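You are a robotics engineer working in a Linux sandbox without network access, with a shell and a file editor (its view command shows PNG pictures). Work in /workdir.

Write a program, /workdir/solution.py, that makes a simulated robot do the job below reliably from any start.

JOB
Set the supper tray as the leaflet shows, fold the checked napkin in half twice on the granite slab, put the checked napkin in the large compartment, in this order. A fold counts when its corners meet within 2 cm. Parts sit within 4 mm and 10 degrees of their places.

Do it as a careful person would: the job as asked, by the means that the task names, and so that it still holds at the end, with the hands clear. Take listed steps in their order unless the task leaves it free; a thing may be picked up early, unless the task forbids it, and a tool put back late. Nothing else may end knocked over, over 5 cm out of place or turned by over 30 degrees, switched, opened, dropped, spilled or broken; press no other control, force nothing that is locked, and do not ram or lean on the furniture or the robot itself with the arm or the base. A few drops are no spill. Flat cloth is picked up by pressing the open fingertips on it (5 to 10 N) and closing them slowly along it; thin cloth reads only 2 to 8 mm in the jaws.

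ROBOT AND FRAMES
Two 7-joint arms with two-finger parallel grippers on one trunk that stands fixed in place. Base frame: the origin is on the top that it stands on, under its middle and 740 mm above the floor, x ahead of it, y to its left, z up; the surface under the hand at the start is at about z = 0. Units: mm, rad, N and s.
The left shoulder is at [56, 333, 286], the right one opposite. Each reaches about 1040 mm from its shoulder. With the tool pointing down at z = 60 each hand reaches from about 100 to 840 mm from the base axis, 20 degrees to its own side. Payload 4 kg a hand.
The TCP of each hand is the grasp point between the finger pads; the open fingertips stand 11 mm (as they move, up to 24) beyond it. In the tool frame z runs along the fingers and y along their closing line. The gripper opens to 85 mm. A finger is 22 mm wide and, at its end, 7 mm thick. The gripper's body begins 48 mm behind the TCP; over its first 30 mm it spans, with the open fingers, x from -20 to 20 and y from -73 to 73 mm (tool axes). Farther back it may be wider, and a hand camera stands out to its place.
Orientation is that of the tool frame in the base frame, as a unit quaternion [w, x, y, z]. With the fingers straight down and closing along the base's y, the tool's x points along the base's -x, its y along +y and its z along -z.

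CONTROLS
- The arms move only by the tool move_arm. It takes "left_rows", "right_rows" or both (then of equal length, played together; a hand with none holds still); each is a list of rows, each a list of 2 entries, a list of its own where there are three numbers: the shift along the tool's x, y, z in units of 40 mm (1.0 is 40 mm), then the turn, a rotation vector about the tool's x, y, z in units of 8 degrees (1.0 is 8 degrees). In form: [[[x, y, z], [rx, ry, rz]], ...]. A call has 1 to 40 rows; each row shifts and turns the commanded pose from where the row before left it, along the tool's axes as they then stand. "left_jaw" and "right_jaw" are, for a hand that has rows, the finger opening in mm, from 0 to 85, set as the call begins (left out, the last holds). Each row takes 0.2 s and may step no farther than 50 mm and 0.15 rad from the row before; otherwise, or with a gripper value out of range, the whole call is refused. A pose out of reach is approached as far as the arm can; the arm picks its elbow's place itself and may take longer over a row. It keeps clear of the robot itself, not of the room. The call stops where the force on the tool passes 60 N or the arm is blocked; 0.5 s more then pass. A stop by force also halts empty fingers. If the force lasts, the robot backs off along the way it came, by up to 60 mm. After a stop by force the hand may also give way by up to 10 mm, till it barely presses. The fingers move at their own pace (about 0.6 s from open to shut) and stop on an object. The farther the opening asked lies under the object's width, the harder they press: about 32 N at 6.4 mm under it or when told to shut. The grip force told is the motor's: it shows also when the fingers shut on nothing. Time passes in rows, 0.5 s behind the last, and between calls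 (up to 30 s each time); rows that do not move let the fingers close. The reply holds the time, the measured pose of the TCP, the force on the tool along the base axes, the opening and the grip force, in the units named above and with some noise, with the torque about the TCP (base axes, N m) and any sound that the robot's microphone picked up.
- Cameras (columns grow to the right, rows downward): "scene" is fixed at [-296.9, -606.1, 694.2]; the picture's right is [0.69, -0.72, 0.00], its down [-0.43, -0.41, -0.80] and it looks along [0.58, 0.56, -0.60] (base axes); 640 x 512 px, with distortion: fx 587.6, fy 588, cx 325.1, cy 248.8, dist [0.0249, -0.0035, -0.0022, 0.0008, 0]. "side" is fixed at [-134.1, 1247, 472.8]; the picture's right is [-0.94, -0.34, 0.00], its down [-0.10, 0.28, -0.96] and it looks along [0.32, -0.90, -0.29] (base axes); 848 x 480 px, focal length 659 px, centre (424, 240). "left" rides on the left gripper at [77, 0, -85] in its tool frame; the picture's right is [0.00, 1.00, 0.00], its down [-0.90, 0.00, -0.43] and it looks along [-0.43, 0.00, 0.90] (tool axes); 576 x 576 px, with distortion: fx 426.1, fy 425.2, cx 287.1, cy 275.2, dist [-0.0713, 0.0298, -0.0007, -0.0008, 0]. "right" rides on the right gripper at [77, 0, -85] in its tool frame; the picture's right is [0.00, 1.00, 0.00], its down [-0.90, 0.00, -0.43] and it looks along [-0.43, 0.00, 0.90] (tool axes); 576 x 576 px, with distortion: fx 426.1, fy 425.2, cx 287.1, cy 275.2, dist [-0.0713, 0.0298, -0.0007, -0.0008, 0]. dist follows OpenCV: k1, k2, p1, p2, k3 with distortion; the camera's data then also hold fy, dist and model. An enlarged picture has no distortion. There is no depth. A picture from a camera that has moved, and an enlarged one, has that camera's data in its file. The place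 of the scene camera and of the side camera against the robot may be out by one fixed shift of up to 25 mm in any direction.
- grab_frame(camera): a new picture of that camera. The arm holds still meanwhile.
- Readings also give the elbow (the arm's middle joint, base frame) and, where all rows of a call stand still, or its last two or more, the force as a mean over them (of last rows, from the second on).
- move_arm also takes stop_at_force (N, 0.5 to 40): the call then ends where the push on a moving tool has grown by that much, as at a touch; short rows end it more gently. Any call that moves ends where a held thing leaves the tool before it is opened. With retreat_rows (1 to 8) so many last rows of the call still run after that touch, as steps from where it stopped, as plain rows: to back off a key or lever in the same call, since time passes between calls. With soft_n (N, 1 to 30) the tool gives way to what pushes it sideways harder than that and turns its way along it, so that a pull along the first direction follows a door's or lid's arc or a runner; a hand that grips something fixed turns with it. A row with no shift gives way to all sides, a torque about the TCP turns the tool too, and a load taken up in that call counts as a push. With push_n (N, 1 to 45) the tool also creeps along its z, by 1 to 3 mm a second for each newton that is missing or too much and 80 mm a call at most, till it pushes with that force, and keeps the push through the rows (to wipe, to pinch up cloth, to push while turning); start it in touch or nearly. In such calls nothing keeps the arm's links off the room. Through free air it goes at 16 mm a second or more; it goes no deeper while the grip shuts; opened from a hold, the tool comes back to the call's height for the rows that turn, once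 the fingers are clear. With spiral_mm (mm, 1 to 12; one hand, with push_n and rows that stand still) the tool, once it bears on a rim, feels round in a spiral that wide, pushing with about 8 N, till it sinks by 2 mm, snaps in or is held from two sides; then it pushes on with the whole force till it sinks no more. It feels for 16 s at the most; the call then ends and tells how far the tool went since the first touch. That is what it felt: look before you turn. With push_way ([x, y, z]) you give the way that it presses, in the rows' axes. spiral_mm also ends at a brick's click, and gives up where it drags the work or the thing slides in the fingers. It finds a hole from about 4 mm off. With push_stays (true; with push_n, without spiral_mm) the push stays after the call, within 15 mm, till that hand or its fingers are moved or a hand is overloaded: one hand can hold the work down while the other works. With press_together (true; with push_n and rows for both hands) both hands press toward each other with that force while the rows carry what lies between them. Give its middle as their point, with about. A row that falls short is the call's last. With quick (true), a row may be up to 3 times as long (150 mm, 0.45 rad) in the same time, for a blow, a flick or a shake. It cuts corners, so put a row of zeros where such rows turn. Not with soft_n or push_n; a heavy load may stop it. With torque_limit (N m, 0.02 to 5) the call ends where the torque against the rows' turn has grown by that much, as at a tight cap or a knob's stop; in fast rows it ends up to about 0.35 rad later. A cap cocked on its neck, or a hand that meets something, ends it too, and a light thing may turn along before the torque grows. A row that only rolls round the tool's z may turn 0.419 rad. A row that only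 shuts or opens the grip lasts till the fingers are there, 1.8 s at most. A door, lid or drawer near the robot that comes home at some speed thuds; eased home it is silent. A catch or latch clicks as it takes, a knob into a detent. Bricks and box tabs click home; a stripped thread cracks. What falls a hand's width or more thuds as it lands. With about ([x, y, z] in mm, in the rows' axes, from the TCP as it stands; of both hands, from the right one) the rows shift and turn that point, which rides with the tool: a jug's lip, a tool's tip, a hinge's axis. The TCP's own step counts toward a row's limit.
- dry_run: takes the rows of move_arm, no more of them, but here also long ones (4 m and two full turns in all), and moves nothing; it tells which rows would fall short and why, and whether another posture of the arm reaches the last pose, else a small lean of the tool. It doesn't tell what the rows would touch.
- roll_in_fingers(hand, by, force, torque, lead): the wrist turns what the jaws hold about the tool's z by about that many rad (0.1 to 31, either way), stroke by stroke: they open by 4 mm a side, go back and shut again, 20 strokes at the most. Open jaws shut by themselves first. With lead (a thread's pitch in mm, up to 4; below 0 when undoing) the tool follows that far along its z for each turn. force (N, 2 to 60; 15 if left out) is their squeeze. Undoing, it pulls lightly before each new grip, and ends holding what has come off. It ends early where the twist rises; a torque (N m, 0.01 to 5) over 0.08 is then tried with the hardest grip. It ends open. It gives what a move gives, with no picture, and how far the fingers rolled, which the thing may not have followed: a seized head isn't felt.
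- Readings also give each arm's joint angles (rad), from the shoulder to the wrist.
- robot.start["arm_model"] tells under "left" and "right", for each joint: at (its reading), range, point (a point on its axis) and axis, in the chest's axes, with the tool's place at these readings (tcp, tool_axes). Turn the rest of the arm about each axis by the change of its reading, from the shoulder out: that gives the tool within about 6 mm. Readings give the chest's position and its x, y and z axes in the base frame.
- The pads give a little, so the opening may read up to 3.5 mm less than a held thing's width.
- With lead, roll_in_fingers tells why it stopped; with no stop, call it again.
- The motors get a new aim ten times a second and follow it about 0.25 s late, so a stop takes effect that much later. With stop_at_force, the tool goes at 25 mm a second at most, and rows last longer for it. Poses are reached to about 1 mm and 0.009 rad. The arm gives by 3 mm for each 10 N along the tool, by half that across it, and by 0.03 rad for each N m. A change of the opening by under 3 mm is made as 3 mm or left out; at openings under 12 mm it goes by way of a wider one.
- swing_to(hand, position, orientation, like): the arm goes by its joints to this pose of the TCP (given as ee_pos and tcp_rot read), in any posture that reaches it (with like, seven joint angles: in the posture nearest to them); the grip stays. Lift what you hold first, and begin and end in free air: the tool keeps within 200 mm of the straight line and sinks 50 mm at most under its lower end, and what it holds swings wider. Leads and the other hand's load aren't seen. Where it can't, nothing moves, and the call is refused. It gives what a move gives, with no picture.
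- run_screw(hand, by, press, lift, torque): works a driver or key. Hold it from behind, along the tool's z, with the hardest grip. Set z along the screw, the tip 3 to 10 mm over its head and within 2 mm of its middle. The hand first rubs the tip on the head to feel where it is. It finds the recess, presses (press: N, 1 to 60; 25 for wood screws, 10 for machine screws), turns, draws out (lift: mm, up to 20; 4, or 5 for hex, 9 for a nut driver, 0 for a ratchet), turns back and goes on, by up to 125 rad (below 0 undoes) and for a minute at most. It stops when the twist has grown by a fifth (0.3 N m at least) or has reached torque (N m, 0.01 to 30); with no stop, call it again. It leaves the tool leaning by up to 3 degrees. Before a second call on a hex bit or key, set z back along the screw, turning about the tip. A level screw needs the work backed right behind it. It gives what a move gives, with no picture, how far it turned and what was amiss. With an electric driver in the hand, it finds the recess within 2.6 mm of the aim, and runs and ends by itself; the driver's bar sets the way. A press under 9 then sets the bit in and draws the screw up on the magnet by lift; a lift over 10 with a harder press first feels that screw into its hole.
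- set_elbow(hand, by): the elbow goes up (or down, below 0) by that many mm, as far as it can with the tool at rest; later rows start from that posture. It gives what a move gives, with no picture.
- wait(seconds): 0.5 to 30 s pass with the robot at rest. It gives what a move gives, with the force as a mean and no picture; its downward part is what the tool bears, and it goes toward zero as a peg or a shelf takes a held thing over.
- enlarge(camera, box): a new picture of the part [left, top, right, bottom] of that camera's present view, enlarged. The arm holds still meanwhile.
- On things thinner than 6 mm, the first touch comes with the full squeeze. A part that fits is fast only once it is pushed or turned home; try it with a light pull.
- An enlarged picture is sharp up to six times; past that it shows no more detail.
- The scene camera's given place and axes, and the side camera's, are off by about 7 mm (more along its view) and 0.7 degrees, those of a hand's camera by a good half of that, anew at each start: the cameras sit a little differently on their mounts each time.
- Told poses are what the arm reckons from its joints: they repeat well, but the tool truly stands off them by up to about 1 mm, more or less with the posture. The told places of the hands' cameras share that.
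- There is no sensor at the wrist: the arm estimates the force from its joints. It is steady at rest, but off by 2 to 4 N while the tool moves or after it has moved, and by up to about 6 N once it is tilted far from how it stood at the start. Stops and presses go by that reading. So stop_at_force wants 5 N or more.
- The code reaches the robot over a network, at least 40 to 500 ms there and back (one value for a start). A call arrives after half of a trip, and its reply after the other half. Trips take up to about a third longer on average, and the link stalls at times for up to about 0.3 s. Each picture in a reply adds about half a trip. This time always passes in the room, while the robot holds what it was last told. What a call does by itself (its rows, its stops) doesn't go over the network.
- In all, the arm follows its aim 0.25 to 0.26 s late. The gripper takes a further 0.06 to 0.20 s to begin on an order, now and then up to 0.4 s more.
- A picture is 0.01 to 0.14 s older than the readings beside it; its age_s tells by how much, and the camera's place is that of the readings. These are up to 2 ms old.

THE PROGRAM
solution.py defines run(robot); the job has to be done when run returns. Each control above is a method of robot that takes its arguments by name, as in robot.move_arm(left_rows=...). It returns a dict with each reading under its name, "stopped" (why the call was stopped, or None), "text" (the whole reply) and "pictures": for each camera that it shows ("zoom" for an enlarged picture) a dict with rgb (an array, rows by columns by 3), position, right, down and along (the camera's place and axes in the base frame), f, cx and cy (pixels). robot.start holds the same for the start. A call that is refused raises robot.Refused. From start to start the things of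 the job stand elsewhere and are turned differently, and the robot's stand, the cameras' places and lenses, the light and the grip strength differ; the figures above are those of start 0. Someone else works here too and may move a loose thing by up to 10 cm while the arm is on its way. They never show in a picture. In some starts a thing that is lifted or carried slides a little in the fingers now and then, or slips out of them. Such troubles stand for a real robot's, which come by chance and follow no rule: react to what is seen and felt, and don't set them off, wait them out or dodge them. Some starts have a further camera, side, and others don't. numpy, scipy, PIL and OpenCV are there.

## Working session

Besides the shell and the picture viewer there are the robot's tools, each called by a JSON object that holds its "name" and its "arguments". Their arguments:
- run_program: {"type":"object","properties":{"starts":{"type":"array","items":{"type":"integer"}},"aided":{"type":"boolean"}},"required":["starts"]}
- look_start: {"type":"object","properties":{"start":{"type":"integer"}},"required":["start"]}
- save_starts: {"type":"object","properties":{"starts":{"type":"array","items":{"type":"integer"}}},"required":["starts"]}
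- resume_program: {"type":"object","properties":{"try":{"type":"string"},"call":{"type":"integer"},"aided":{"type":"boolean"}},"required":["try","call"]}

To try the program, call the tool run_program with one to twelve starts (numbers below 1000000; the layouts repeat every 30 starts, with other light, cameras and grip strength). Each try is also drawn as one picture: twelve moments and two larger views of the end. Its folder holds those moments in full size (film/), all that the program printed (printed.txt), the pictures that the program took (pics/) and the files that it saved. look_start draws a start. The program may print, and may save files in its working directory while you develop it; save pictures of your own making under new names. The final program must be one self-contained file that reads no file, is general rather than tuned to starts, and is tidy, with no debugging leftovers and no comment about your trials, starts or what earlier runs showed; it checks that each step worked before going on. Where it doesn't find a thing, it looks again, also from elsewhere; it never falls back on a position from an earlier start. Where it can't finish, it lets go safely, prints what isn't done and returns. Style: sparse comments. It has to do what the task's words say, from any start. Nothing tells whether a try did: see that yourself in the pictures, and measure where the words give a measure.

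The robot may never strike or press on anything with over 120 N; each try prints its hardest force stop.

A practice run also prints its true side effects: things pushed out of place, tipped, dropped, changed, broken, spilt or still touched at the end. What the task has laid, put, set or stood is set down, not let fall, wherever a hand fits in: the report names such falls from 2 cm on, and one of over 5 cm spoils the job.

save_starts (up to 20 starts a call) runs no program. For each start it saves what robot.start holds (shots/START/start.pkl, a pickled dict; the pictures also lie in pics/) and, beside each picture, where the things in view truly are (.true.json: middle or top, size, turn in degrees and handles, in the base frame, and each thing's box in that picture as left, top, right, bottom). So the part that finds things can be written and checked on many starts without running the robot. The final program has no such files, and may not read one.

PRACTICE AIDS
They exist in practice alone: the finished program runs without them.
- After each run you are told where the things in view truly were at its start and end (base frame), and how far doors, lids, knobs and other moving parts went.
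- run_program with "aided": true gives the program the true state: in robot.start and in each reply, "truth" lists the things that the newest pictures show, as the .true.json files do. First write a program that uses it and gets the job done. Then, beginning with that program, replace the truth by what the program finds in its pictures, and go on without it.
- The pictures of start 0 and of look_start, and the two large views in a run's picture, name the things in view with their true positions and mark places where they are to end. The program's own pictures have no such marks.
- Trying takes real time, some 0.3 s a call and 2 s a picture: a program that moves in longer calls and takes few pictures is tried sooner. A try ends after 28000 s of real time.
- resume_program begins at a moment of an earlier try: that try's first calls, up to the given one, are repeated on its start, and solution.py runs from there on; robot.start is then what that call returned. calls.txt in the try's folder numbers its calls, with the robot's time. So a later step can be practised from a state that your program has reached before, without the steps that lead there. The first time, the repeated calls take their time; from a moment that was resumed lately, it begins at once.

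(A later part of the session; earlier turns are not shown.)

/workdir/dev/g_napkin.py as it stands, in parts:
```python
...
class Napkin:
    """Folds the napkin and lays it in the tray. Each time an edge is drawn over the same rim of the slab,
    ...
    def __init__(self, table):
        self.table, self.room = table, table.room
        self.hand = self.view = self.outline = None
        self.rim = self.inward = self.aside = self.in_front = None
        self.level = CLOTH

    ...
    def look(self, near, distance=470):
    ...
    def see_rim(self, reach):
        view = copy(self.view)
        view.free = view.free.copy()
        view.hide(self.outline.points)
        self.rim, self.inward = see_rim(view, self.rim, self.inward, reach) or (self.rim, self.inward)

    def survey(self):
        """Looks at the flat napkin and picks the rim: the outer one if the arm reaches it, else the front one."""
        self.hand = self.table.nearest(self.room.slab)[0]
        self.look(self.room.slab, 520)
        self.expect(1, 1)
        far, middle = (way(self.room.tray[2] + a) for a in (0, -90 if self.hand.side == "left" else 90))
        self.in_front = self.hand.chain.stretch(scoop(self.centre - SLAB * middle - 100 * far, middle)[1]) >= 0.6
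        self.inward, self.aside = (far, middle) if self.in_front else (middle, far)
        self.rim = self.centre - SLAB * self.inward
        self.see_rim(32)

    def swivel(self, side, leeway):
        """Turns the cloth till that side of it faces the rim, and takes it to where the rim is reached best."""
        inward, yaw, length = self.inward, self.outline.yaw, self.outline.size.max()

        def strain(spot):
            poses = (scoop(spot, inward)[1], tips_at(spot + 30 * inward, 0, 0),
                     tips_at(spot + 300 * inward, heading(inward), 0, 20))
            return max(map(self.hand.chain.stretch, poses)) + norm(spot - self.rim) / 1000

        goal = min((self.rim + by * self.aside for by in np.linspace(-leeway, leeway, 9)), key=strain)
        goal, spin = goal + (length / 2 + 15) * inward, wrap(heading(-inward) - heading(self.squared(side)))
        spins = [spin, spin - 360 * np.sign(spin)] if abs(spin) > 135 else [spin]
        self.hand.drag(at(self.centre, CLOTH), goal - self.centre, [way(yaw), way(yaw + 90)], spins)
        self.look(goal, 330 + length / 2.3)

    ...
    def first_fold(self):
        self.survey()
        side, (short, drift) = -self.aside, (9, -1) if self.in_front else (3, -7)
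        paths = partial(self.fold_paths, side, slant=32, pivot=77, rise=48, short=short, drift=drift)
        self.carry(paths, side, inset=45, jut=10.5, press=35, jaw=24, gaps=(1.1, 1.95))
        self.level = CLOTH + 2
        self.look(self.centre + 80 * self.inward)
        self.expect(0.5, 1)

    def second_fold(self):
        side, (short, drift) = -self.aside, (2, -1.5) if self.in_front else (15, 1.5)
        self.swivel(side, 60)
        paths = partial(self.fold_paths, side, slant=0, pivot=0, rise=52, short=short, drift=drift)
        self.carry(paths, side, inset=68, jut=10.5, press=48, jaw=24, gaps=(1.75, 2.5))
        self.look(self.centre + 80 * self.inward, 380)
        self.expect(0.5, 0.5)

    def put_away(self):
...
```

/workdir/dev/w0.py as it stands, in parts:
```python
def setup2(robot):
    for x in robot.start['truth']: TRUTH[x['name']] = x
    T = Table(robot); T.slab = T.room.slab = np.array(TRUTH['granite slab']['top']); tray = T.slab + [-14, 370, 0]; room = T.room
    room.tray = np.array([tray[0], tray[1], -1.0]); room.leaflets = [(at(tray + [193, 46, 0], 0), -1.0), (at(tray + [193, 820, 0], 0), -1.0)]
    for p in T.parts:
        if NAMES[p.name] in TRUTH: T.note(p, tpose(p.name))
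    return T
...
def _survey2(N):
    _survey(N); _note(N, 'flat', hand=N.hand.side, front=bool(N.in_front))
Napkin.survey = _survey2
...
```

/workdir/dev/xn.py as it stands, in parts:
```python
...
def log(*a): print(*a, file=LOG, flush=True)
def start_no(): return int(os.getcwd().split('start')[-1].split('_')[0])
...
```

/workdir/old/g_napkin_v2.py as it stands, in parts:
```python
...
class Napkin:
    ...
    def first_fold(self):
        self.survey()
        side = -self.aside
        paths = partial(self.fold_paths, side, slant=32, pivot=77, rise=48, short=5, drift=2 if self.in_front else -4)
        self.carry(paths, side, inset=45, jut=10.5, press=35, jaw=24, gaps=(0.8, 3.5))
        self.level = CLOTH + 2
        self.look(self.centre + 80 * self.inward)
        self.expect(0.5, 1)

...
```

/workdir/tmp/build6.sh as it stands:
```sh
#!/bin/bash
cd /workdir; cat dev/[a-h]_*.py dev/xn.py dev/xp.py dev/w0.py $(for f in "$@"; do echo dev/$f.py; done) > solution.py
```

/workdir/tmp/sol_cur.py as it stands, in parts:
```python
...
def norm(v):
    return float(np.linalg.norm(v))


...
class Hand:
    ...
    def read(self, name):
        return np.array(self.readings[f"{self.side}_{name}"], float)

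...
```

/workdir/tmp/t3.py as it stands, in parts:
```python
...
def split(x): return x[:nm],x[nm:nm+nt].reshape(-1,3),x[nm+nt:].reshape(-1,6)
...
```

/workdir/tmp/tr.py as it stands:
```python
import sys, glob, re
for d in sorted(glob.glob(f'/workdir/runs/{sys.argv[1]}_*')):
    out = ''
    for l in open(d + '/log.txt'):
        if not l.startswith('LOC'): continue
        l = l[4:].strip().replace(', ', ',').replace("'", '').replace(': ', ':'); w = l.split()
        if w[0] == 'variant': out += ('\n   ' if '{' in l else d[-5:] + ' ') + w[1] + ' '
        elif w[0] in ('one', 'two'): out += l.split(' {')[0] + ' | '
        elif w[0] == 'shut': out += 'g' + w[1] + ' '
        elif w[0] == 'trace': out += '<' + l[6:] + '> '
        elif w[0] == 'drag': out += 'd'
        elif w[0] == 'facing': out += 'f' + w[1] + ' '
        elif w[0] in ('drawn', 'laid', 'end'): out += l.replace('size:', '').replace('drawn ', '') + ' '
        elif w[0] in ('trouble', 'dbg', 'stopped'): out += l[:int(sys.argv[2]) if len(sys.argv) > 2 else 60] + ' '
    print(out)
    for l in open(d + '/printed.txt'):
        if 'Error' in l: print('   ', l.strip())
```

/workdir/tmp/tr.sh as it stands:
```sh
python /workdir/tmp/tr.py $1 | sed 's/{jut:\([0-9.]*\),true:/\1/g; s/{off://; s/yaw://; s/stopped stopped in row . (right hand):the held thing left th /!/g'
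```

View /workdir/tmp/m1.png

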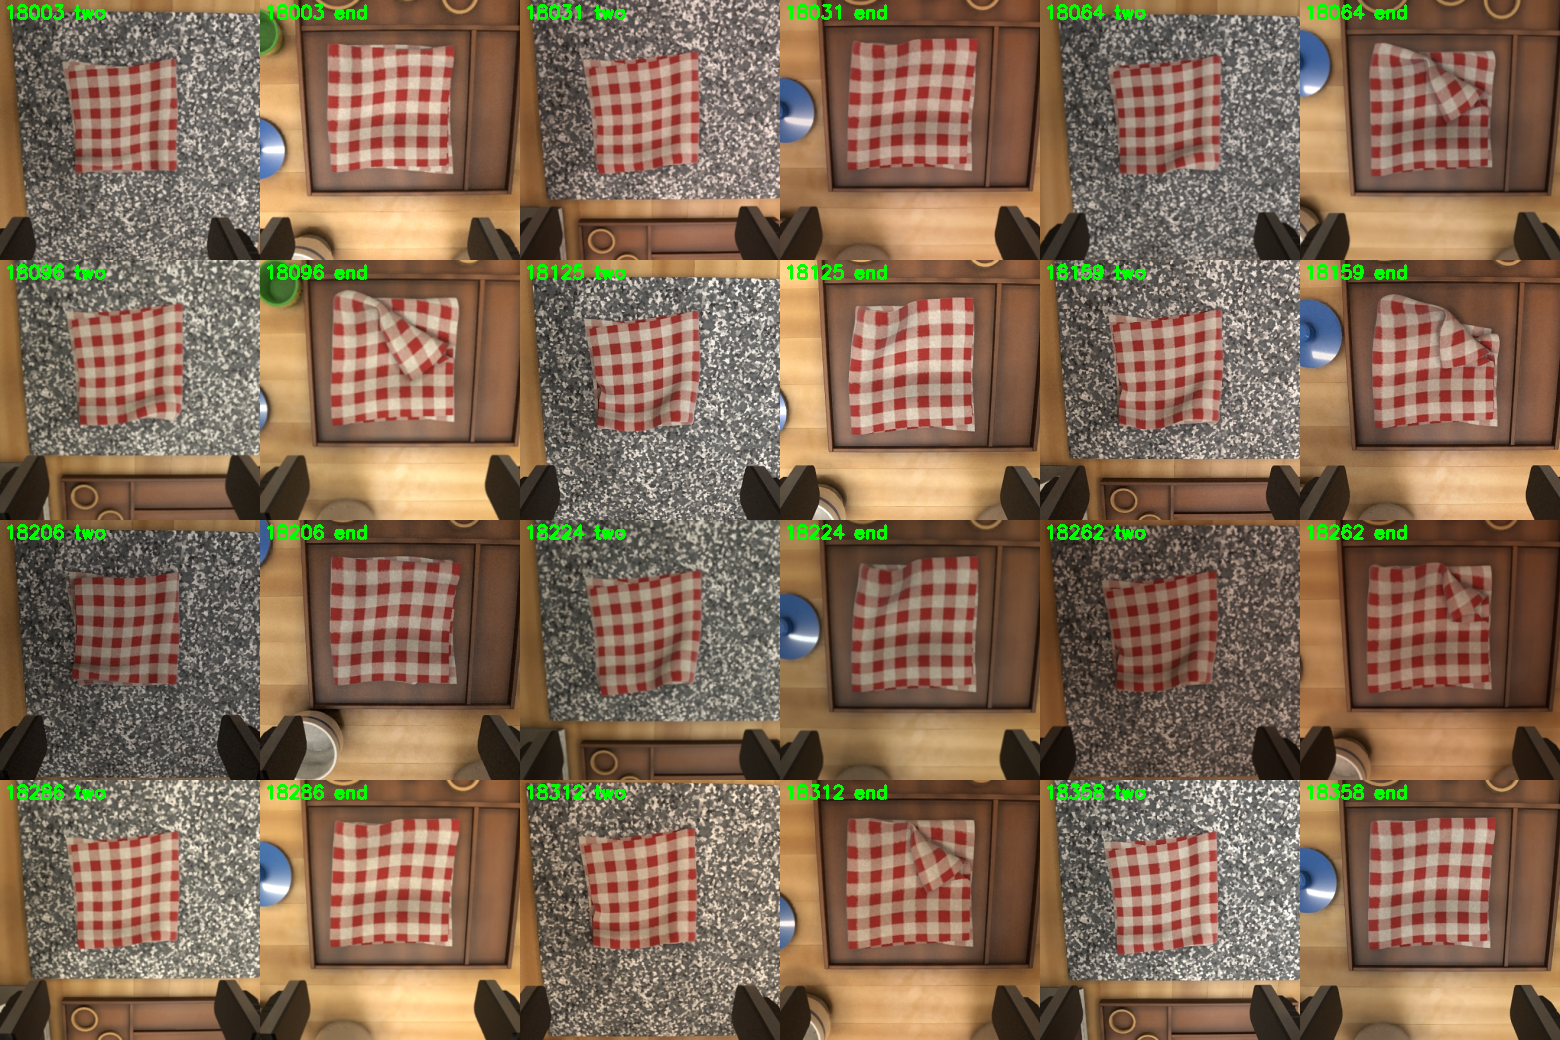

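```bash
cd /workdir && mkdir -p old/v71 && cp dev/[a-h]_*.py old/v71/ && python - <<'EOF'
s=open('dev/g_napkin.py').read()
s=s.replace('''        self.rim = self.inward = self.aside = self.in_front = None''','''        self.rim = self.inward = self.aside = None''')
s=s.replace('''        """Looks at the flat napkin and picks the rim: the outer one if the arm reaches it, else the front one."""''',
'''        """Looks at the flat napkin and picks the rim: the outer one if the arm reaches it, else the front one.
        The cloth bends differently along its two axes, so the same edge of it is brought to either rim."""''')
s=s.replace('''        self.in_front = self.hand''','''        in_front = self.hand''').replace('(far, middle) if self.in_front else','(far, middle) if in_front else')
s=s.replace('''        self.see_rim(32)
''','''        self.see_rim(32)
        if in_front:
            self.swivel(-middle, 0)
''')
s=s.replace("self.look(goal, 330 + length / 2.3)","self.look(goal, 270 + 0.55 * norm(self.outline.size))")
s=s.replace('''        side, (short, drift) = -self.aside, (9, -1) if self.in_front else (3, -7)
        paths = partial(self.fold_paths, side, slant=32, pivot=77, rise=48, short=short, drift=drift)''','''        side = -self.aside
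        paths = partial(self.fold_paths, side, slant=32, pivot=77, rise=48, short=3, drift=-7)''')
s=s.replace('''        side, (short, drift) = -self.aside, (2, -1.5) if self.in_front else (15, 1.5)
''','''        side = -self.aside
''').replace("rise=52, short=short, drift=drift)","rise=52, short=15, drift=1.5)")
open('dev/g_napkin.py','w').write(s)
s=open('dev/w0.py').read()
s=s.replace(", front=bool(N.in_front))",")")
open('dev/w0.py','w').write(s)
EOF
diff old/v71/g_napkin.py dev/g_napkin.py; cat dev/w1.py; bash tmp/build6.sh w1; cat tmp/chk.sh; bash tmp/chk.sh 3 1 2>&1 | tail -30
```

```text
25c25
<         self.rim = self.inward = self.aside = self.in_front = None
---
>         self.rim = self.inward = self.aside = None
67c67,68
<         """Looks at the flat napkin and picks the rim: the outer one if the arm reaches it, else the front one."""
---
>         """Looks at the flat napkin and picks the rim: the outer one if the arm reaches it, else the front one.
>         The cloth bends differently along its two axes, so the same edge of it is brought to either rim."""
72,73c73,74
<         self.in_front = self.hand.chain.stretch(scoop(self.centre - SLAB * middle - 100 * far, middle)[1]) >= 0.6
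<         self.inward, self.aside = (far, middle) if self.in_front else (middle, far)
---
>         in_front = self.hand.chain.stretch(scoop(self.centre - SLAB * middle - 100 * far, middle)[1]) >= 0.6
>         self.inward, self.aside = (far, middle) if in_front else (middle, far)
75a77,78
>         if in_front:
>             self.swivel(-middle, 0)
90c93
<         self.look(goal, 330 + length / 2.3)
---
>         self.look(goal, 270 + 0.55 * norm(self.outline.size))
181,182c184,185
<         side, (short, drift) = -self.aside, (9, -1) if self.in_front else (3, -7)
<         paths = partial(self.fold_paths, side, slant=32, pivot=77, rise=48, short=short, drift=drift)
---
>         side = -self.aside
>         paths = partial(self.fold_paths, side, slant=32, pivot=77, rise=48, short=3, drift=-7)
189c192
<         side, (short, drift) = -self.aside, (2, -1.5) if self.in_front else (15, 1.5)
---
>         side = -self.aside
191c194
<         paths = partial(self.fold_paths, side, slant=0, pivot=0, rise=52, short=short, drift=drift)
---
>         paths = partial(self.fold_paths, side, slant=0, pivot=0, rise=52, short=15, drift=1.5)

def run(robot):
    T = setup2(robot); N = Napkin(T); log('LOC variant', start_no() % 30)
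    try: N.first_fold(); N.second_fold(); N.put_away()
    except Trouble as e: log('LOC trouble', e)
#!/bin/bash
cd /workdir; for s in "$@"; do ( python tmp/mock.py $s >/dev/null 2>tmp/err_$s.txt; echo "$s $(grep -h -E 'LOC (trouble|facing)' tmp/mk_start$s/log.txt | cut -c5- | sed "s,\[.*t11,,;s,t11,," | tr '\n' ' ') $(tail -1 tmp/err_$s.txt)"; rm -rf tmp/mk_start$s tmp/err_$s.txt ) & while [ $(jobs -r | wc -l) -ge 2 ]; do sleep 0.2; done; done; wait
1 facing -91 trouble a corner of the napkin has flipped back  
3 facing -90 trouble a corner of the napkin has flipped back  
```

```bash
cd /workdir && sed -i 's/self.swivel(-middle, 0)/self.swivel(middle, 0)/' dev/g_napkin.py && cat > dev/w10.py <<'EOF'

_swivel = Napkin.swivel
def run(robot):
    T = setup2(robot); N = Napkin(T); V = (start_no() // 30) % 3 == 2; log('LOC variant', start_no() % 30, int(V))
    Napkin.swivel = lambda N, side, leeway: _swivel(N, -side if V and not leeway else side, leeway)
    try: N.first_fold(); N.second_fold(); N.put_away()
    except Trouble as e: log('LOC trouble', e)
EOF
bash tmp/build6.sh w10; bash tmp/chk.sh 3 61 2>&1 | tail; python -c "
L=[3,1,4,6,5,9,26,14,22,16,12,28]
print([18360+30*i+l for i,l in enumerate(L)])"
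```

```text
61 facing -91 trouble a corner of the napkin has flipped back  
3 facing -90 trouble a corner of the napkin has flipped back  
[18363, 18391, 18424, 18456, 18485, 18519, 18566, 18584, 18622, 18646, 18672, 18718]
```

{"name": "run_program", "arguments": {"starts": [18363,18391,18424,18456,18485,18519,18566,18584,18622,18646,18672,18718], "aided": true}}

```text
start 18363: the program ran to its end; ended at 610 s after 238 calls; force stops 0; side effects: none; picture: runs/072_start18363/film.png
truly, at the start (base frame, mm): soup cup middle [98.0, -72.0, 34.0], turned -141.0 degrees; soup cup cover middle [260.0, -11.0, 17.0], turned -125.0 degrees; salt pot middle [429.0, 120.0, 27.0], turned 133.0 degrees; pepper pot middle [475.0, 150.0, 27.0], turned -144.0 degrees; relish dish middle [401.0, -43.0, 16.0], turned -117.0 degrees; beech soup spoon middle [228.0, 78.0, 7.0], turned -80.0 degrees; checked napkin middle [371.0, -594.0, 8.0], its own corners [[209.0, -422.0, 9.0], [202.0, -746.0, 9.0], [525.0, -759.0, 9.0], [532.0, -436.0, 9.0]], 100% lying open; granite slab top [371.0, -593.0, 8.0], turned -91.0 degrees; large compartment top [301.0, -192.0, 6.0], turned -91.0 degrees; leaflet middle [646.0, -178.0, 133.0], turned -91.0 degrees; supper tray middle [357.0, -223.0, 9.0], turned -91.0 degrees; empanada middle [422.0, 271.0, 23.0], turned -88.0 degrees; empanada middle [340.0, 272.0, 23.0], turned -97.0 degrees; walnut board middle [340.0, 272.0, 6.0], turned -91.0 degrees
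truly, at the end (base frame, mm): soup cup middle [98.0, -72.0, 34.0], turned -141.0 degrees; soup cup cover middle [260.0, -11.0, 17.0], turned -125.0 degrees; salt pot middle [429.0, 120.0, 27.0], turned 133.0 degrees; pepper pot middle [475.0, 150.0, 27.0], turned -144.0 degrees; relish dish middle [401.0, -43.0, 16.0], turned -117.0 degrees; beech soup spoon middle [228.0, 78.0, 7.0], turned -80.0 degrees; checked napkin middle [313.0, -177.0, 18.0], its own corners [[223.0, -258.0, 11.0], [264.0, -253.0, 30.0], [220.0, -114.0, 9.0], [280.0, -282.0, 7.0]], 28% lying open; granite slab top [371.0, -593.0, 8.0], turned -91.0 degrees; large compartment top [301.0, -192.0, 6.0], turned -91.0 degrees; supper tray middle [357.0, -223.0, 9.0], turned -91.0 degrees; leaflet middle [646.0, -178.0, 133.0], turned -91.0 degrees
truly, parts that move: white pizza box left back ear turns from 90 (shut) to 0 (open) degrees: 0 at the start, 0 to 0 on the way, 0 at the end; white pizza box left lid wing turns from 90 (shut) to 0 (open) degrees: 0 at the start, 0 to 0 on the way, 0 at the end; white pizza box back wall turns from 90 (shut) to 0 (open) degrees: -0 at the start, -0 to -0 on the way, -0 at the end; white pizza box lid turns from 90 (shut) to 0 (open) degrees: 0 at the start, 0 to 0 on the way, 0 at the end; white pizza box left side turns from 90 (shut) to 0 (open) degrees: 0 at the start, 0 to 0 on the way, 0 at the end; white pizza box lid flap turns from 90 (shut) to 0 (open) degrees: 0 at the start, 0 to 0 on the way, 0 at the end

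start 18391: the program ran to its end; ended at 454 s after 220 calls; force stops 0; side effects: none; picture: runs/072_start18391/film.png
truly, at the start (base frame, mm): soup cup middle [119.0, -215.0, 34.0], turned -61.0 degrees; soup cup cover middle [304.0, -238.0, 17.0], turned -103.0 degrees; salt pot middle [503.0, -54.0, 27.0], turned 155.0 degrees; pepper pot middle [505.0, -152.0, 27.0], turned -71.0 degrees; relish dish middle [434.0, -202.0, 16.0], turned -82.0 degrees; beech soup spoon middle [233.0, -122.0, 7.0], turned -121.0 degrees; checked napkin middle [371.0, -806.0, 8.0], its own corners [[209.0, -634.0, 9.0], [202.0, -958.0, 9.0], [525.0, -972.0, 9.0], [532.0, -648.0, 9.0]], 100% lying open; granite slab top [371.0, -806.0, 8.0], turned -91.0 degrees; large compartment top [301.0, -404.0, 6.0], turned -91.0 degrees; empanada middle [422.0, 59.0, 23.0], turned -88.0 degrees; empanada middle [340.0, 60.0, 23.0], turned -97.0 degrees; walnut board middle [340.0, 60.0, 6.0], turned -91.0 degrees; empanada middle [258.0, 61.0, 23.0], turned -86.0 degrees; supper tray middle [357.0, -435.0, 9.0], turned -91.0 degrees; leaflet middle [646.0, -390.0, 133.0], turned -91.0 degrees; white pizza box inner wall middle [352.0, 198.0, 2.0], turned to 0.0 degrees (shut 90.0, open 0.0)
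truly, at the end (base frame, mm): soup cup middle [119.0, -215.0, 34.0], turned -61.0 degrees; soup cup cover middle [304.0, -238.0, 17.0], turned -103.0 degrees; salt pot middle [503.0, -54.0, 27.0], turned 155.0 degrees; pepper pot middle [505.0, -152.0, 27.0], turned -71.0 degrees; relish dish middle [434.0, -202.0, 16.0], turned -82.0 degrees; beech soup spoon middle [233.0, -122.0, 7.0], turned -121.0 degrees; checked napkin middle [319.0, -401.0, 14.0], its own corners [[254.0, -452.0, 8.0], [233.0, -466.0, 7.0], [240.0, -490.0, 7.0], [311.0, -491.0, 27.0]], 27% lying open; granite slab top [371.0, -806.0, 8.0], turned -91.0 degrees; large compartment top [301.0, -404.0, 6.0], turned -91.0 degrees; supper tray middle [357.0, -435.0, 9.0], turned -91.0 degrees; leaflet middle [646.0, -390.0, 133.0], turned -91.0 degrees
truly, parts that move: white pizza box inner wall turns from 90 (shut) to 0 (open) degrees: 0 at the start, 0 to 0 on the way, 0 at the end

start 18424: the program ran to its end; ended at 258 s after 110 calls; force stops 0; side effects: none; picture: runs/072_start18424/film.png
truly, at the start (base frame, mm): soup cup middle [143.0, 6.0, 34.0], turned -72.0 degrees; soup cup cover middle [373.0, -22.0, 17.0], turned -105.0 degrees; salt pot middle [442.0, 121.0, 27.0], turned -176.0 degrees; pepper pot middle [480.0, 65.0, 27.0], turned 71.0 degrees; relish dish middle [505.0, 169.0, 16.0], turned 58.0 degrees; beech soup spoon middle [283.0, 100.0, 7.0], turned -77.0 degrees; checked napkin middle [371.0, -594.0, 8.0], its own corners [[209.0, -422.0, 9.0], [202.0, -746.0, 9.0], [525.0, -759.0, 9.0], [532.0, -436.0, 9.0]], 100% lying open; granite slab top [371.0, -593.0, 8.0], turned -91.0 degrees; large compartment top [301.0, -192.0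, 6.0], turned -91.0 degrees; supper tray middle [357.0, -223.0, 9.0], turned -91.0 degrees; leaflet middle [646.0, -178.0, 133.0], turned -91.0 degrees; empanada middle [422.0, 271.0, 23.0], turned -88.0 degrees; empanada middle [340.0, 272.0, 23.0], turned -97.0 degrees; walnut board middle [340.0, 272.0, 6.0], turned -91.0 degrees; empanada middle [258.0, 273.0, 23.0], turned -86.0 degrees
truly, at the end (base frame, mm): soup cup middle [143.0, 6.0, 34.0], turned -72.0 degrees; soup cup cover middle [373.0, -22.0, 17.0], turned -105.0 degrees; salt pot middle [442.0, 121.0, 27.0], turned -176.0 degrees; pepper pot middle [480.0, 65.0, 27.0], turned 71.0 degrees; relish dish middle [505.0, 169.0, 16.0], turned 58.0 degrees; beech soup spoon middle [283.0, 100.0, 7.0], turned -77.0 degrees; checked napkin middle [306.0, -190.0, 12.0], its own corners [[225.0, -270.0, 7.0], [227.0, -265.0, 8.0], [226.0, -259.0, 10.0], [226.0, -250.0, 10.0]], 26% lying open; granite slab top [371.0, -593.0, 8.0], turned -91.0 degrees; large compartment top [301.0, -192.0, 6.0], turned -91.0 degrees; supper tray middle [357.0, -223.0, 9.0], turned -91.0 degrees; leaflet middle [646.0, -178.0, 133.0], turned -91.0 degrees
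truly, parts that move: white pizza box left back ear turns from 90 (shut) to 0 (open) degrees: 0 at the start, 0 to 0 on the way, 0 at the end

start 18456: the program ran to its end; ended at 626 s after 288 calls; force stops 0; side effects: none; picture: runs/072_start18456/film.png
truly, at the start (base frame, mm): soup cup middle [106.0, -219.0, 34.0], turned -32.0 degrees; soup cup cover middle [248.0, -190.0, 17.0], turned -114.0 degrees; salt pot middle [501.0, -48.0, 27.0], turned 130.0 degrees; pepper pot middle [455.0, -117.0, 27.0], turned -36.0 degrees; relish dish middle [396.0, -270.0, 16.0], turned -95.0 degrees; beech soup spoon middle [216.0, -116.0, 7.0], turned -87.0 degrees; checked napkin middle [371.0, -806.0, 8.0], its own corners [[209.0, -634.0, 9.0], [202.0, -958.0, 9.0], [525.0, -972.0, 9.0], [532.0, -648.0, 9.0]], 100% lying open; granite slab top [371.0, -806.0, 8.0], turned -91.0 degrees; large compartment top [301.0, -404.0, 6.0], turned -91.0 degrees; empanada middle [422.0, 59.0, 23.0], turned -88.0 degrees; leaflet middle [646.0, -390.0, 133.0], turned -91.0 degrees; empanada middle [340.0, 60.0, 23.0], turned -97.0 degrees; walnut board middle [340.0, 60.0, 6.0], turned -91.0 degrees; supper tray middle [357.0, -435.0, 9.0], turned -91.0 degrees; empanada middle [258.0, 61.0, 23.0], turned -86.0 degrees; white pizza box inner wall middle [352.0, 198.0, 2.0], turned to 0.0 degrees (shut 90.0, open 0.0)
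truly, at the end (base frame, mm): soup cup middle [106.0, -219.0, 34.0], turned -32.0 degrees; soup cup cover middle [248.0, -190.0, 17.0], turned -114.0 degrees; salt pot middle [501.0, -48.0, 27.0], turned 130.0 degrees; pepper pot middle [455.0, -117.0, 27.0], turned -36.0 degrees; relish dish middle [396.0, -270.0, 16.0], turned -95.0 degrees; beech soup spoon middle [216.0, -116.0, 7.0], turned -87.0 degrees; checked napkin middle [388.0, -726.0, 17.0], its own corners [[358.0, -763.0, 33.0], [411.0, -756.0, 16.0], [426.0, -849.0, 9.0], [481.0, -761.0, 9.0]], 28% lying open; granite slab top [371.0, -806.0, 8.0], turned -91.0 degrees; large compartment top [301.0, -404.0, 6.0], turned -91.0 degrees; supper tray middle [357.0, -435.0, 9.0], turned -91.0 degrees; leaflet middle [646.0, -390.0, 133.0], turned -91.0 degrees
truly, parts that move: white pizza box inner wall turns from 90 (shut) to 0 (open) degrees: 0 at the start, 0 to 0 on the way, 0 at the end

start 18485: the program ran to its end; ended at 57 s after 21 calls; force stops 0; side effects: none; picture: runs/072_start18485/film.png
truly, at the start (base frame, mm): soup cup middle [110.0, -59.0, 34.0], turned 23.0 degrees; soup cup cover middle [252.0, 16.0, 17.0], turned -70.0 degrees; salt pot middle [445.0, 111.0, 27.0], turned 111.0 degrees; pepper pot middle [484.0, 57.0, 27.0], turned -123.0 degrees; relish dish middle [511.0, 169.0, 16.0], turned 139.0 degrees; beech soup spoon middle [249.0, 84.0, 7.0], turned -122.0 degrees; checked napkin middle [371.0, -594.0, 8.0], its own corners [[209.0, -422.0, 9.0], [202.0, -746.0, 9.0], [525.0, -759.0, 9.0], [532.0, -436.0, 9.0]], 100% lying open; granite slab top [371.0, -593.0, 8.0], turned -91.0 degrees; large compartment top [301.0, -192.0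, 6.0], turned -91.0 degrees; supper tray middle [357.0, -223.0, 9.0], turned -91.0 degrees; leaflet middle [646.0, -178.0, 133.0], turned -91.0 degrees; empanada middle [422.0, 271.0, 23.0], turned -88.0 degrees; empanada middle [340.0, 272.0, 23.0], turned -97.0 degrees; walnut board middle [340.0, 272.0, 6.0], turned -91.0 degrees; empanada middle [258.0, 273.0, 23.0], turned -86.0 degrees
truly, at the end (base frame, mm): soup cup middle [110.0, -59.0, 34.0], turned 23.0 degrees; soup cup cover middle [252.0, 16.0, 17.0], turned -70.0 degrees; salt pot middle [445.0, 111.0, 27.0], turned 111.0 degrees; pepper pot middle [484.0, 57.0, 27.0], turned -123.0 degrees; relish dish middle [511.0, 169.0, 16.0], turned 139.0 degrees; beech soup spoon middle [249.0, 84.0, 7.0], turned -122.0 degrees; checked napkin middle [335.0, -600.0, 11.0], its own corners [[120.0, -596.0, 1.0], [370.0, -800.0, 7.0], [538.0, -599.0, 9.0], [279.0, -409.0, 9.0]], 82% lying open; granite slab top [371.0, -593.0, 8.0], turned -91.0 degrees; large compartment top [301.0, -192.0, 6.0], turned -91.0 degrees; white pizza box left back ear middle [241.0, 707.0, 2.0], turned to 0.0 degrees (shut 90.0, open 0.0)
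truly, parts that move: white pizza box left back ear turns from 90 (shut) to 0 (open) degrees: 0 at the start, 0 to 0 on the way, 0 at the end

start 18519: the program ran to its end; ended at 269 s after 107 calls; force stops 0; side effects: none; picture: runs/072_start18519/film.png
truly, at the start (base frame, mm): soup cup middle [107.0, -208.0, 34.0], turned 19.0 degrees; soup cup cover middle [346.0, -248.0, 17.0], turned -91.0 degrees; salt pot middle [568.0, -109.0, 27.0], turned 78.0 degrees; pepper pot middle [482.0, -127.0, 27.0], turned -70.0 degrees; relish dish middle [422.0, -176.0, 16.0], turned -74.0 degrees; beech soup spoon middle [200.0, -110.0, 7.0], turned 21.0 degrees; checked napkin middle [371.0, -806.0, 8.0], its own corners [[209.0, -634.0, 9.0], [202.0, -958.0, 9.0], [525.0, -972.0, 9.0], [532.0, -648.0, 9.0]], 100% lying open; granite slab top [371.0, -806.0, 8.0], turned -91.0 degrees; large compartment top [301.0, -404.0, 6.0], turned -91.0 degrees; empanada middle [422.0, 59.0, 23.0], turned -88.0 degrees; empanada middle [340.0, 60.0, 23.0], turned -97.0 degrees; walnut board middle [340.0, 60.0, 6.0], turned -91.0 degrees; empanada middle [258.0, 61.0, 23.0], turned -86.0 degrees; supper tray middle [357.0, -435.0, 9.0], turned -91.0 degrees; white pizza box inner wall middle [352.0, 198.0, 2.0], turned to 0.0 degrees (shut 90.0, open 0.0); leaflet middle [650.0, -391.0, 133.0], turned -91.0 degrees
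truly, at the end (base frame, mm): soup cup middle [107.0, -208.0, 34.0], turned 19.0 degrees; soup cup cover middle [346.0, -248.0, 17.0], turned -91.0 degrees; salt pot middle [568.0, -109.0, 27.0], turned 78.0 degrees; pepper pot middle [482.0, -127.0, 27.0], turned -70.0 degrees; relish dish middle [422.0, -176.0, 16.0], turned -74.0 degrees; beech soup spoon middle [200.0, -110.0, 7.0], turned 21.0 degrees; checked napkin middle [306.0, -421.0, 12.0], its own corners [[232.0, -507.0, 7.0], [234.0, -504.0, 19.0], [231.0, -490.0, 16.0], [234.0, -485.0, 15.0]], 26% lying open; granite slab top [371.0, -806.0, 8.0], turned -91.0 degrees; large compartment top [301.0, -404.0, 6.0], turned -91.0 degrees; supper tray middle [357.0, -435.0, 9.0], turned -91.0 degrees; leaflet middle [650.0, -391.0, 133.0], turned -91.0 degrees
truly, parts that move: white pizza box inner wall turns from 90 (shut) to 0 (open) degrees: 0 at the start, 0 to 0 on the way, 0 at the end

start 18566: the program ran to its end; ended at 64 s after 21 calls; force stops 0; side effects: none; picture: runs/072_start18566/film.png
truly, at the start (base frame, mm): soup cup middle [155.0, -86.0, 34.0], turned -70.0 degrees; soup cup cover middle [416.0, -2.0, 17.0], turned -118.0 degrees; salt pot middle [424.0, 116.0, 27.0], turned -150.0 degrees; pepper pot middle [484.0, 66.0, 27.0], turned -64.0 degrees; relish dish middle [564.0, 147.0, 16.0], turned -78.0 degrees; beech soup spoon middle [161.0, 123.0, 7.0], turned 74.0 degrees; checked napkin middle [371.0, -594.0, 8.0], its own corners [[209.0, -422.0, 9.0], [202.0, -746.0, 9.0], [525.0, -759.0, 9.0], [532.0, -436.0, 9.0]], 100% lying open; granite slab top [371.0, -593.0, 8.0], turned -91.0 degrees; large compartment top [301.0, -192.0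, 6.0], turned -91.0 degrees; leaflet middle [646.0, -178.0, 133.0], turned -91.0 degrees; supper tray middle [357.0, -223.0, 9.0], turned -91.0 degrees
truly, at the end (base frame, mm): soup cup middle [155.0, -86.0, 34.0], turned -70.0 degrees; soup cup cover middle [416.0, -2.0, 17.0], turned -118.0 degrees; salt pot middle [424.0, 116.0, 27.0], turned -150.0 degrees; pepper pot middle [484.0, 66.0, 27.0], turned -64.0 degrees; relish dish middle [564.0, 147.0, 16.0], turned -78.0 degrees; beech soup spoon middle [161.0, 123.0, 7.0], turned 74.0 degrees; checked napkin middle [344.0, -602.0, 11.0], its own corners [[127.0, -638.0, 1.0], [409.0, -797.0, 8.0], [540.0, -599.0, 9.0], [280.0, -409.0, 9.0]], 84% lying open; granite slab top [371.0, -593.0, 8.0], turned -91.0 degrees; large compartment top [301.0, -192.0, 6.0], turned -91.0 degrees; white pizza box left back ear middle [241.0, 707.0, 2.0], turned to 0.0 degrees (shut 90.0, open 0.0)
truly, parts that move: white pizza box back wall turns from 90 (shut) to 0 (open) degrees: -0 at the start, -0 to -0 on the way, -0 at the end; white pizza box lid turns from 90 (shut) to 0 (open) degrees: 0 at the start, 0 to 0 on the way, 0 at the end; white pizza box right back ear turns from 90 (shut) to 0 (open) degrees: 0 at the start, 0 to 0 on the way, 0 at the end; white pizza box right lid wing turns from 90 (shut) to 0 (open) degrees: 0 at the start, 0 to 0 on the way, 0 at the end; white pizza box right side turns from 90 (shut) to 0 (open) degrees: 0 at the start, 0 to 0 on the way, 0 at the end; white pizza box front wall turns from 90 (shut) to 0 (open) degrees: -0 at the start, -0 to -0 on the way, -0 at the end; white pizza box left back ear turns from 90 (shut) to 0 (open) degrees: 0 at the start, 0 to 0 on the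 way, 0 at the end

start 18584: the program ran to its end; ended at 293 s after 146 calls; force stops 0; side effects: none; picture: runs/072_start18584/film.png
truly, at the start (base frame, mm): soup cup middle [97.0, -179.0, 34.0], turned -37.0 degrees; soup cup cover middle [307.0, -244.0, 17.0], turned -122.0 degrees; salt pot middle [528.0, -63.0, 27.0], turned 163.0 degrees; pepper pot middle [450.0, -117.0, 27.0], turned -31.0 degrees; relish dish middle [458.0, -218.0, 16.0], turned -88.0 degrees; beech soup spoon middle [292.0, -150.0, 7.0], turned -113.0 degrees; checked napkin middle [371.0, -806.0, 8.0], its own corners [[209.0, -634.0, 9.0], [202.0, -958.0, 9.0], [525.0, -972.0, 9.0], [532.0, -648.0, 9.0]], 100% lying open; granite slab top [371.0, -806.0, 8.0], turned -91.0 degrees; large compartment top [301.0, -404.0, 6.0], turned -91.0 degrees; empanada middle [422.0, 59.0, 23.0], turned -88.0 degrees; empanada middle [340.0, 60.0, 23.0], turned -97.0 degrees; walnut board middle [340.0, 60.0, 6.0], turned -91.0 degrees; empanada middle [258.0, 61.0, 23.0], turned -86.0 degrees; leaflet middle [646.0, -390.0, 133.0], turned -91.0 degrees; supper tray middle [357.0, -435.0, 9.0], turned -91.0 degrees; white pizza box inner wall middle [352.0, 198.0, 2.0], turned to 0.0 degrees (shut 90.0, open 0.0)
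truly, at the end (base frame, mm): soup cup middle [97.0, -179.0, 34.0], turned -37.0 degrees; soup cup cover middle [307.0, -244.0, 17.0], turned -122.0 degrees; salt pot middle [528.0, -63.0, 27.0], turned 163.0 degrees; pepper pot middle [450.0, -117.0, 27.0], turned -31.0 degrees; relish dish middle [458.0, -218.0, 16.0], turned -88.0 degrees; beech soup spoon middle [292.0, -150.0, 7.0], turned -113.0 degrees; checked napkin middle [395.0, -819.0, 13.0], its own corners [[478.0, -930.0, 9.0], [355.0, -1013.0, 7.0], [545.0, -754.0, 9.0], [417.0, -627.0, 9.0]], 55% lying open; granite slab top [371.0, -806.0, 8.0], turned -91.0 degrees; large compartment top [301.0, -404.0, 6.0], turned -91.0 degrees
truly, parts that move: white pizza box inner wall turns from 90 (shut) to 0 (open) degrees: 0 at the start, 0 to 0 on the way, 0 at the end

start 18622: the program ran to its end; ended at 478 s after 189 calls; force stops 0; side effects: none; picture: runs/072_start18622/film.png
truly, at the start (base frame, mm): soup cup middle [120.0, -70.0, 34.0], turned -105.0 degrees; soup cup cover middle [257.0, 24.0, 17.0], turned -81.0 degrees; salt pot middle [445.0, 122.0, 27.0], turned -149.0 degrees; pepper pot middle [578.0, 142.0, 27.0], turned -150.0 degrees; relish dish middle [476.0, 1.0, 16.0], turned -73.0 degrees; beech soup spoon middle [237.0, 124.0, 7.0], turned -114.0 degrees; checked napkin middle [371.0, -594.0, 8.0], its own corners [[209.0, -422.0, 9.0], [202.0, -746.0, 9.0], [525.0, -759.0, 9.0], [532.0, -436.0, 9.0]], 100% lying open; granite slab top [371.0, -593.0, 8.0], turned -91.0 degrees; large compartment top [301.0, -192.0, 6.0], turned -91.0 degrees; leaflet middle [646.0, -178.0, 133.0], turned -91.0 degrees; supper tray middle [357.0,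 -223.0, 9.0], turned -91.0 degrees; empanada middle [340.0, 272.0, 23.0], turned -97.0 degrees
truly, at the end (base frame, mm): soup cup middle [120.0, -70.0, 34.0], turned -105.0 degrees; soup cup cover middle [257.0, 24.0, 17.0], turned -81.0 degrees; salt pot middle [445.0, 122.0, 27.0], turned -149.0 degrees; pepper pot middle [578.0, 142.0, 27.0], turned -150.0 degrees; relish dish middle [476.0, 1.0, 16.0], turned -73.0 degrees; beech soup spoon middle [237.0, 124.0, 7.0], turned -114.0 degrees; checked napkin middle [304.0, -187.0, 12.0], its own corners [[242.0, -274.0, 7.0], [250.0, -274.0, 12.0], [214.0, -198.0, 7.0], [220.0, -253.0, 7.0]], 28% lying open; granite slab top [371.0, -593.0, 8.0], turned -91.0 degrees; large compartment top [301.0, -192.0, 6.0], turned -91.0 degrees; supper tray middle [357.0, -223.0, 9.0], turned -91.0 degrees; leaflet middle [646.0, -178.0, 133.0], turned -91.0 degrees
truly, parts that move: white pizza box back wall turns from 90 (shut) to 0 (open) degrees: -0 at the start, -0 to -0 on the way, -0 at the end; white pizza box lid turns from 90 (shut) to 0 (open) degrees: 0 at the start, 0 to 0 on the way, 0 at the end; white pizza box left side turns from 90 (shut) to 0 (open) degrees: 0 at the start, 0 to 0 on the way, 0 at the end; white pizza box lid flap turns from 90 (shut) to 0 (open) degrees: 0 at the start, 0 to 0 on the way, 0 at the end; white pizza box right back ear turns from 90 (shut) to 0 (open) degrees: 0 at the start, 0 to 0 on the way, 0 at the end; white pizza box right lid wing turns from 90 (shut) to 0 (open) degrees: 0 at the start, 0 to 0 on the way, 0 at the end

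start 18646: the program ran to its end; ended at 513 s after 261 calls; force stops 0; side effects: none; picture: runs/072_start18646/film.png
truly, at the start (base frame, mm): soup cup middle [97.0, -202.0, 34.0], turned 72.0 degrees; soup cup cover middle [323.0, -232.0, 17.0], turned -104.0 degrees; salt pot middle [460.0, -61.0, 27.0], turned 78.0 degrees; pepper pot middle [474.0, -133.0, 27.0], turned -166.0 degrees; relish dish middle [448.0, -217.0, 16.0], turned -80.0 degrees; beech soup spoon middle [227.0, -91.0, 7.0], turned -148.0 degrees; checked napkin middle [371.0, -806.0, 8.0], its own corners [[209.0, -634.0, 9.0], [202.0, -958.0, 9.0], [525.0, -972.0, 9.0], [532.0, -648.0, 9.0]], 100% lying open; granite slab top [371.0, -806.0, 8.0], turned -91.0 degrees; large compartment top [301.0, -404.0, 6.0], turned -91.0 degrees; empanada middle [340.0, 60.0, 23.0], turned -97.0 degrees; empanada middle [422.0, 59.0, 23.0], turned -88.0 degrees; walnut board middle [340.0, 60.0, 6.0], turned -91.0 degrees; empanada middle [258.0, 61.0, 23.0], turned -86.0 degrees; supper tray middle [357.0, -435.0, 9.0], turned -91.0 degrees; leaflet middle [646.0, -390.0, 133.0], turned -91.0 degrees; white pizza box inner wall middle [352.0, 198.0, 2.0], turned to 0.0 degrees (shut 90.0, open 0.0)
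truly, at the end (base frame, mm): soup cup middle [97.0, -202.0, 34.0], turned 72.0 degrees; soup cup cover middle [323.0, -232.0, 17.0], turned -104.0 degrees; salt pot middle [460.0, -61.0, 27.0], turned 78.0 degrees; pepper pot middle [474.0, -133.0, 27.0], turned -166.0 degrees; relish dish middle [448.0, -217.0, 16.0], turned -80.0 degrees; beech soup spoon middle [227.0, -91.0, 7.0], turned -148.0 degrees; checked napkin middle [352.0, -779.0, 11.0], its own corners [[214.0, -803.0, 12.0], [166.0, -824.0, 13.0], [481.0, -888.0, 9.0], [520.0, -808.0, 9.0]], 53% lying open; granite slab top [371.0, -806.0, 8.0], turned -91.0 degrees; large compartment top [301.0, -404.0, 6.0], turned -91.0 degrees
truly, parts that move: white pizza box inner wall turns from 90 (shut) to 0 (open) degrees: 0 at the start, 0 to 0 on the way, 0 at the end

start 18672: the program ran to its end; ended at 422 s after 193 calls; force stops 0; side effects: none; picture: runs/072_start18672/film.png
truly, at the start (base frame, mm): soup cup middle [121.0, -45.0, 34.0], turned -26.0 degrees; soup cup cover middle [259.0, -2.0, 17.0], turned -118.0 degrees; salt pot middle [594.0, 133.0, 27.0], turned -79.0 degrees; pepper pot middle [515.0, 101.0, 27.0], turned 33.0 degrees; relish dish middle [453.0, -16.0, 16.0], turned -111.0 degrees; beech soup spoon middle [292.0, 63.0, 7.0], turned -116.0 degrees; checked napkin middle [371.0, -594.0, 8.0], its own corners [[209.0, -422.0, 9.0], [202.0, -746.0, 9.0], [525.0, -759.0, 9.0], [532.0, -436.0, 9.0]], 100% lying open; granite slab top [371.0, -593.0, 8.0], turned -91.0 degrees; large compartment top [301.0, -192.0, 6.0], turned -91.0 degrees; supper tray middle [357.0, -223.0, 9.0], turned -91.0 degrees; leaflet middle [646.0, -178.0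, 133.0], turned -91.0 degrees; empanada middle [422.0, 271.0, 23.0], turned -88.0 degrees; empanada middle [340.0, 272.0, 23.0], turned -97.0 degrees; walnut board middle [340.0, 272.0, 6.0], turned -91.0 degrees; empanada middle [258.0, 273.0, 23.0], turned -86.0 degrees
truly, at the end (base frame, mm): soup cup middle [121.0, -45.0, 34.0], turned -26.0 degrees; soup cup cover middle [259.0, -2.0, 17.0], turned -118.0 degrees; salt pot middle [594.0, 133.0, 27.0], turned -79.0 degrees; pepper pot middle [515.0, 101.0, 27.0], turned 33.0 degrees; relish dish middle [453.0, -16.0, 16.0], turned -111.0 degrees; beech soup spoon middle [292.0, 63.0, 7.0], turned -116.0 degrees; checked napkin middle [350.0, -647.0, 11.0], its own corners [[207.0, -695.0, 19.0], [172.0, -716.0, 9.0], [490.0, -762.0, 9.0], [514.0, -654.0, 9.0]], 58% lying open; granite slab top [371.0, -593.0, 8.0], turned -91.0 degrees; large compartment top [301.0, -192.0, 6.0], turned -91.0 degrees
truly, parts that move: white pizza box left back ear turns from 90 (shut) to 0 (open) degrees: 0 at the start, 0 to 0 on the way, 0 at the end

start 18718: the program ran to its end; ended at 282 s after 128 calls; force stops 0; side effects: none; picture: runs/072_start18718/film.png
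truly, at the start (base frame, mm): soup cup middle [113.0, -175.0, 34.0], turned 51.0 degrees; soup cup cover middle [316.0, -242.0, 17.0], turned -103.0 degrees; salt pot middle [465.0, -84.0, 27.0], turned 67.0 degrees; pepper pot middle [591.0, -55.0, 27.0], turned -56.0 degrees; relish dish middle [516.0, -141.0, 16.0], turned -36.0 degrees; beech soup spoon middle [335.0, -143.0, 7.0], turned -98.0 degrees; checked napkin middle [371.0, -806.0, 8.0], its own corners [[209.0, -634.0, 9.0], [202.0, -958.0, 9.0], [525.0, -972.0, 9.0], [532.0, -648.0, 9.0]], 100% lying open; granite slab top [371.0, -806.0, 8.0], turned -91.0 degrees; large compartment top [301.0, -404.0, 6.0], turned -91.0 degrees; leaflet middle [646.0, -390.0, 133.0], turned -91.0 degrees; supper tray middle [357.0, -435.0, 9.0], turned -91.0 degrees; empanada middle [340.0, 60.0, 23.0], turned -97.0 degrees; empanada middle [422.0, 59.0, 23.0], turned -88.0 degrees; walnut board middle [340.0, 60.0, 6.0], turned -91.0 degrees; empanada middle [258.0, 61.0, 23.0], turned -86.0 degrees; white pizza box inner wall middle [352.0, 198.0, 2.0], turned to 0.0 degrees (shut 90.0, open 0.0)
truly, at the end (base frame, mm): soup cup middle [113.0, -175.0, 34.0], turned 51.0 degrees; soup cup cover middle [316.0, -242.0, 17.0], turned -103.0 degrees; salt pot middle [465.0, -84.0, 27.0], turned 67.0 degrees; pepper pot middle [591.0, -55.0, 27.0], turned -56.0 degrees; relish dish middle [516.0, -141.0, 16.0], turned -36.0 degrees; beech soup spoon middle [335.0, -143.0, 7.0], turned -98.0 degrees; checked napkin middle [310.0, -398.0, 11.0], its own corners [[223.0, -474.0, 7.0], [231.0, -471.0, 8.0], [226.0, -468.0, 9.0], [243.0, -467.0, 11.0]], 27% lying open; granite slab top [371.0, -806.0, 8.0], turned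 -91.0 degrees; large compartment top [301.0, -404.0, 6.0], turned -91.0 degrees; supper tray middle [357.0, -435.0, 9.0], turned -91.0 degrees; leaflet middle [646.0, -390.0, 133.0], turned -91.0 degrees
truly, parts that move: white pizza box inner wall turns from 90 (shut) to 0 (open) degrees: 0 at the start, 0 to 0 on the way, 0 at the end
```

```bash
cd /workdir && bash tmp/tr.sh 072; cd tmp && python - <<'EOF'
import glob,cv2,numpy as np
ims=[]
for d in sorted(glob.glob('/workdir/runs/072_*')):
    P=sorted([p for p in glob.glob(d+'/pics/*right.png') if '/000_' not in p],key=lambda p:int(p.split('/')[-1].split('_')[0]))
    for p in P[4:6] if len(P)>5 else (P[-1],P[-1]):
        im=cv2.resize(cv2.imread(p),(260,260)); cv2.putText(im,d[-5:],(4,16),0,0.55,(0,255,0),2); ims.append(im)
cv2.imwrite('m1.png',np.vstack([np.hstack(ims[i:i+6]) for i in range(0,24,6)]))
EOF
```

```text
18363 3 !g0.0 g0.0 !g1.6 one [44,21] [-48,9] t33 | g1.6 g2.0 two [-1,-43] [21,6] [7,-40] sp 54 t45 | f-90 g2.9 end [-41,-5] [61,-168] t66 [12,14],ext:111,[164,185]} trouble the napkin doesnt lie as it should,it measures 164 b 
18391 1 g1.6 one [12,34] [-86,5] t47 | g1.6 g1.6 g1.6 g1.9 two [-21,13] [12,79] [19,-5] sp 84 t45 | f-91 g1.3 f-91 g2.6 end [21,14] [78,-23] [7,-24] sp 82 t36 [18,3],ext:98,[160,165]} 
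18424 4 g1.4 one [6,-2] [-4,-9] t26 | g2.2 two [4,-3] [15,-2] [23,-6] sp 24 t33 | f-91 g3.2 end [0,-9] [1,-15] [-1,-20] sp 20 t34 [5,1],ext:87,[155,163]} 
18456 6 g0.0 g8.4 g1.5 one [1,105] [-84,50] t48 | g0.8 g1.5 g1.5 g2.0 two [-53,-8] [70,-4] [16,-93] sp 123 t47 | trouble the napkin doesnt lie as it should,it measures 142 b 
18485 5 dbg right clear [78,69,67,68,72,78] strain [0.01,0.23,0.56,0 dbg right clear [78,69,67,68,73,78] strain [0.14,0.42,0.56,0 trouble the arm cant reach there 
18519 9 g1.7 one [9,1] [-7,-7] t28 | g1.9 two [0,-5] [10,-5] [16,-13] sp 21 t29 | f-91 g3.1 end [-3,-5] [0,-19] [-2,-22] sp 22 t31 [5,-17],ext:103,[156,156]} 
18566 26 dbg right clear [89,89,87,88,77,91] strain [0.0,0.1,0.46,0.7 dbg right clear [89,89,87,88,91,91] strain [0.02,0.28,0.62,0 trouble the arm cant reach there 
18584 14 g0.0 g0.0 g2.0 one [121,85] [-131,125] t36 | trouble the napkin doesnt lie as it should,it measures 165 b 
18622 22 g1.6 one [-9,21] [-20,-2] t39 | g1.6 g1.6 g1.6 g2.0 two [-56,32] [24,23] [24,6] sp 84 t35 | f-91 g2.9 end [-7,55] [30,-20] [22,-21] sp 84 t32 [2,3],ext:100,[158,175]} 
18646 16 g0.4 g1.4 one [-13,41] [-80,38] t43 | g1.4 g1.4 g1.4 g1.4 g1.4 trouble the napkins edge couldnt be taken 
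18672 12 g1.6 one [-5,36] [-121,26] t49 | g1.6 g1.6 g1.6 g1.6 g1.6 trouble the napkins edge couldnt be taken 
18718 28 g1.6 one [-7,20] [-7,-4] t43 | g2.0 two [1,-20] [5,-21] [8,-29] sp 30 t46 | f-90 g3.2 end [-17,-1] [-12,-4] [-20,-7] sp 21 t42 [7,5],ext:95,[155,159]} 
```

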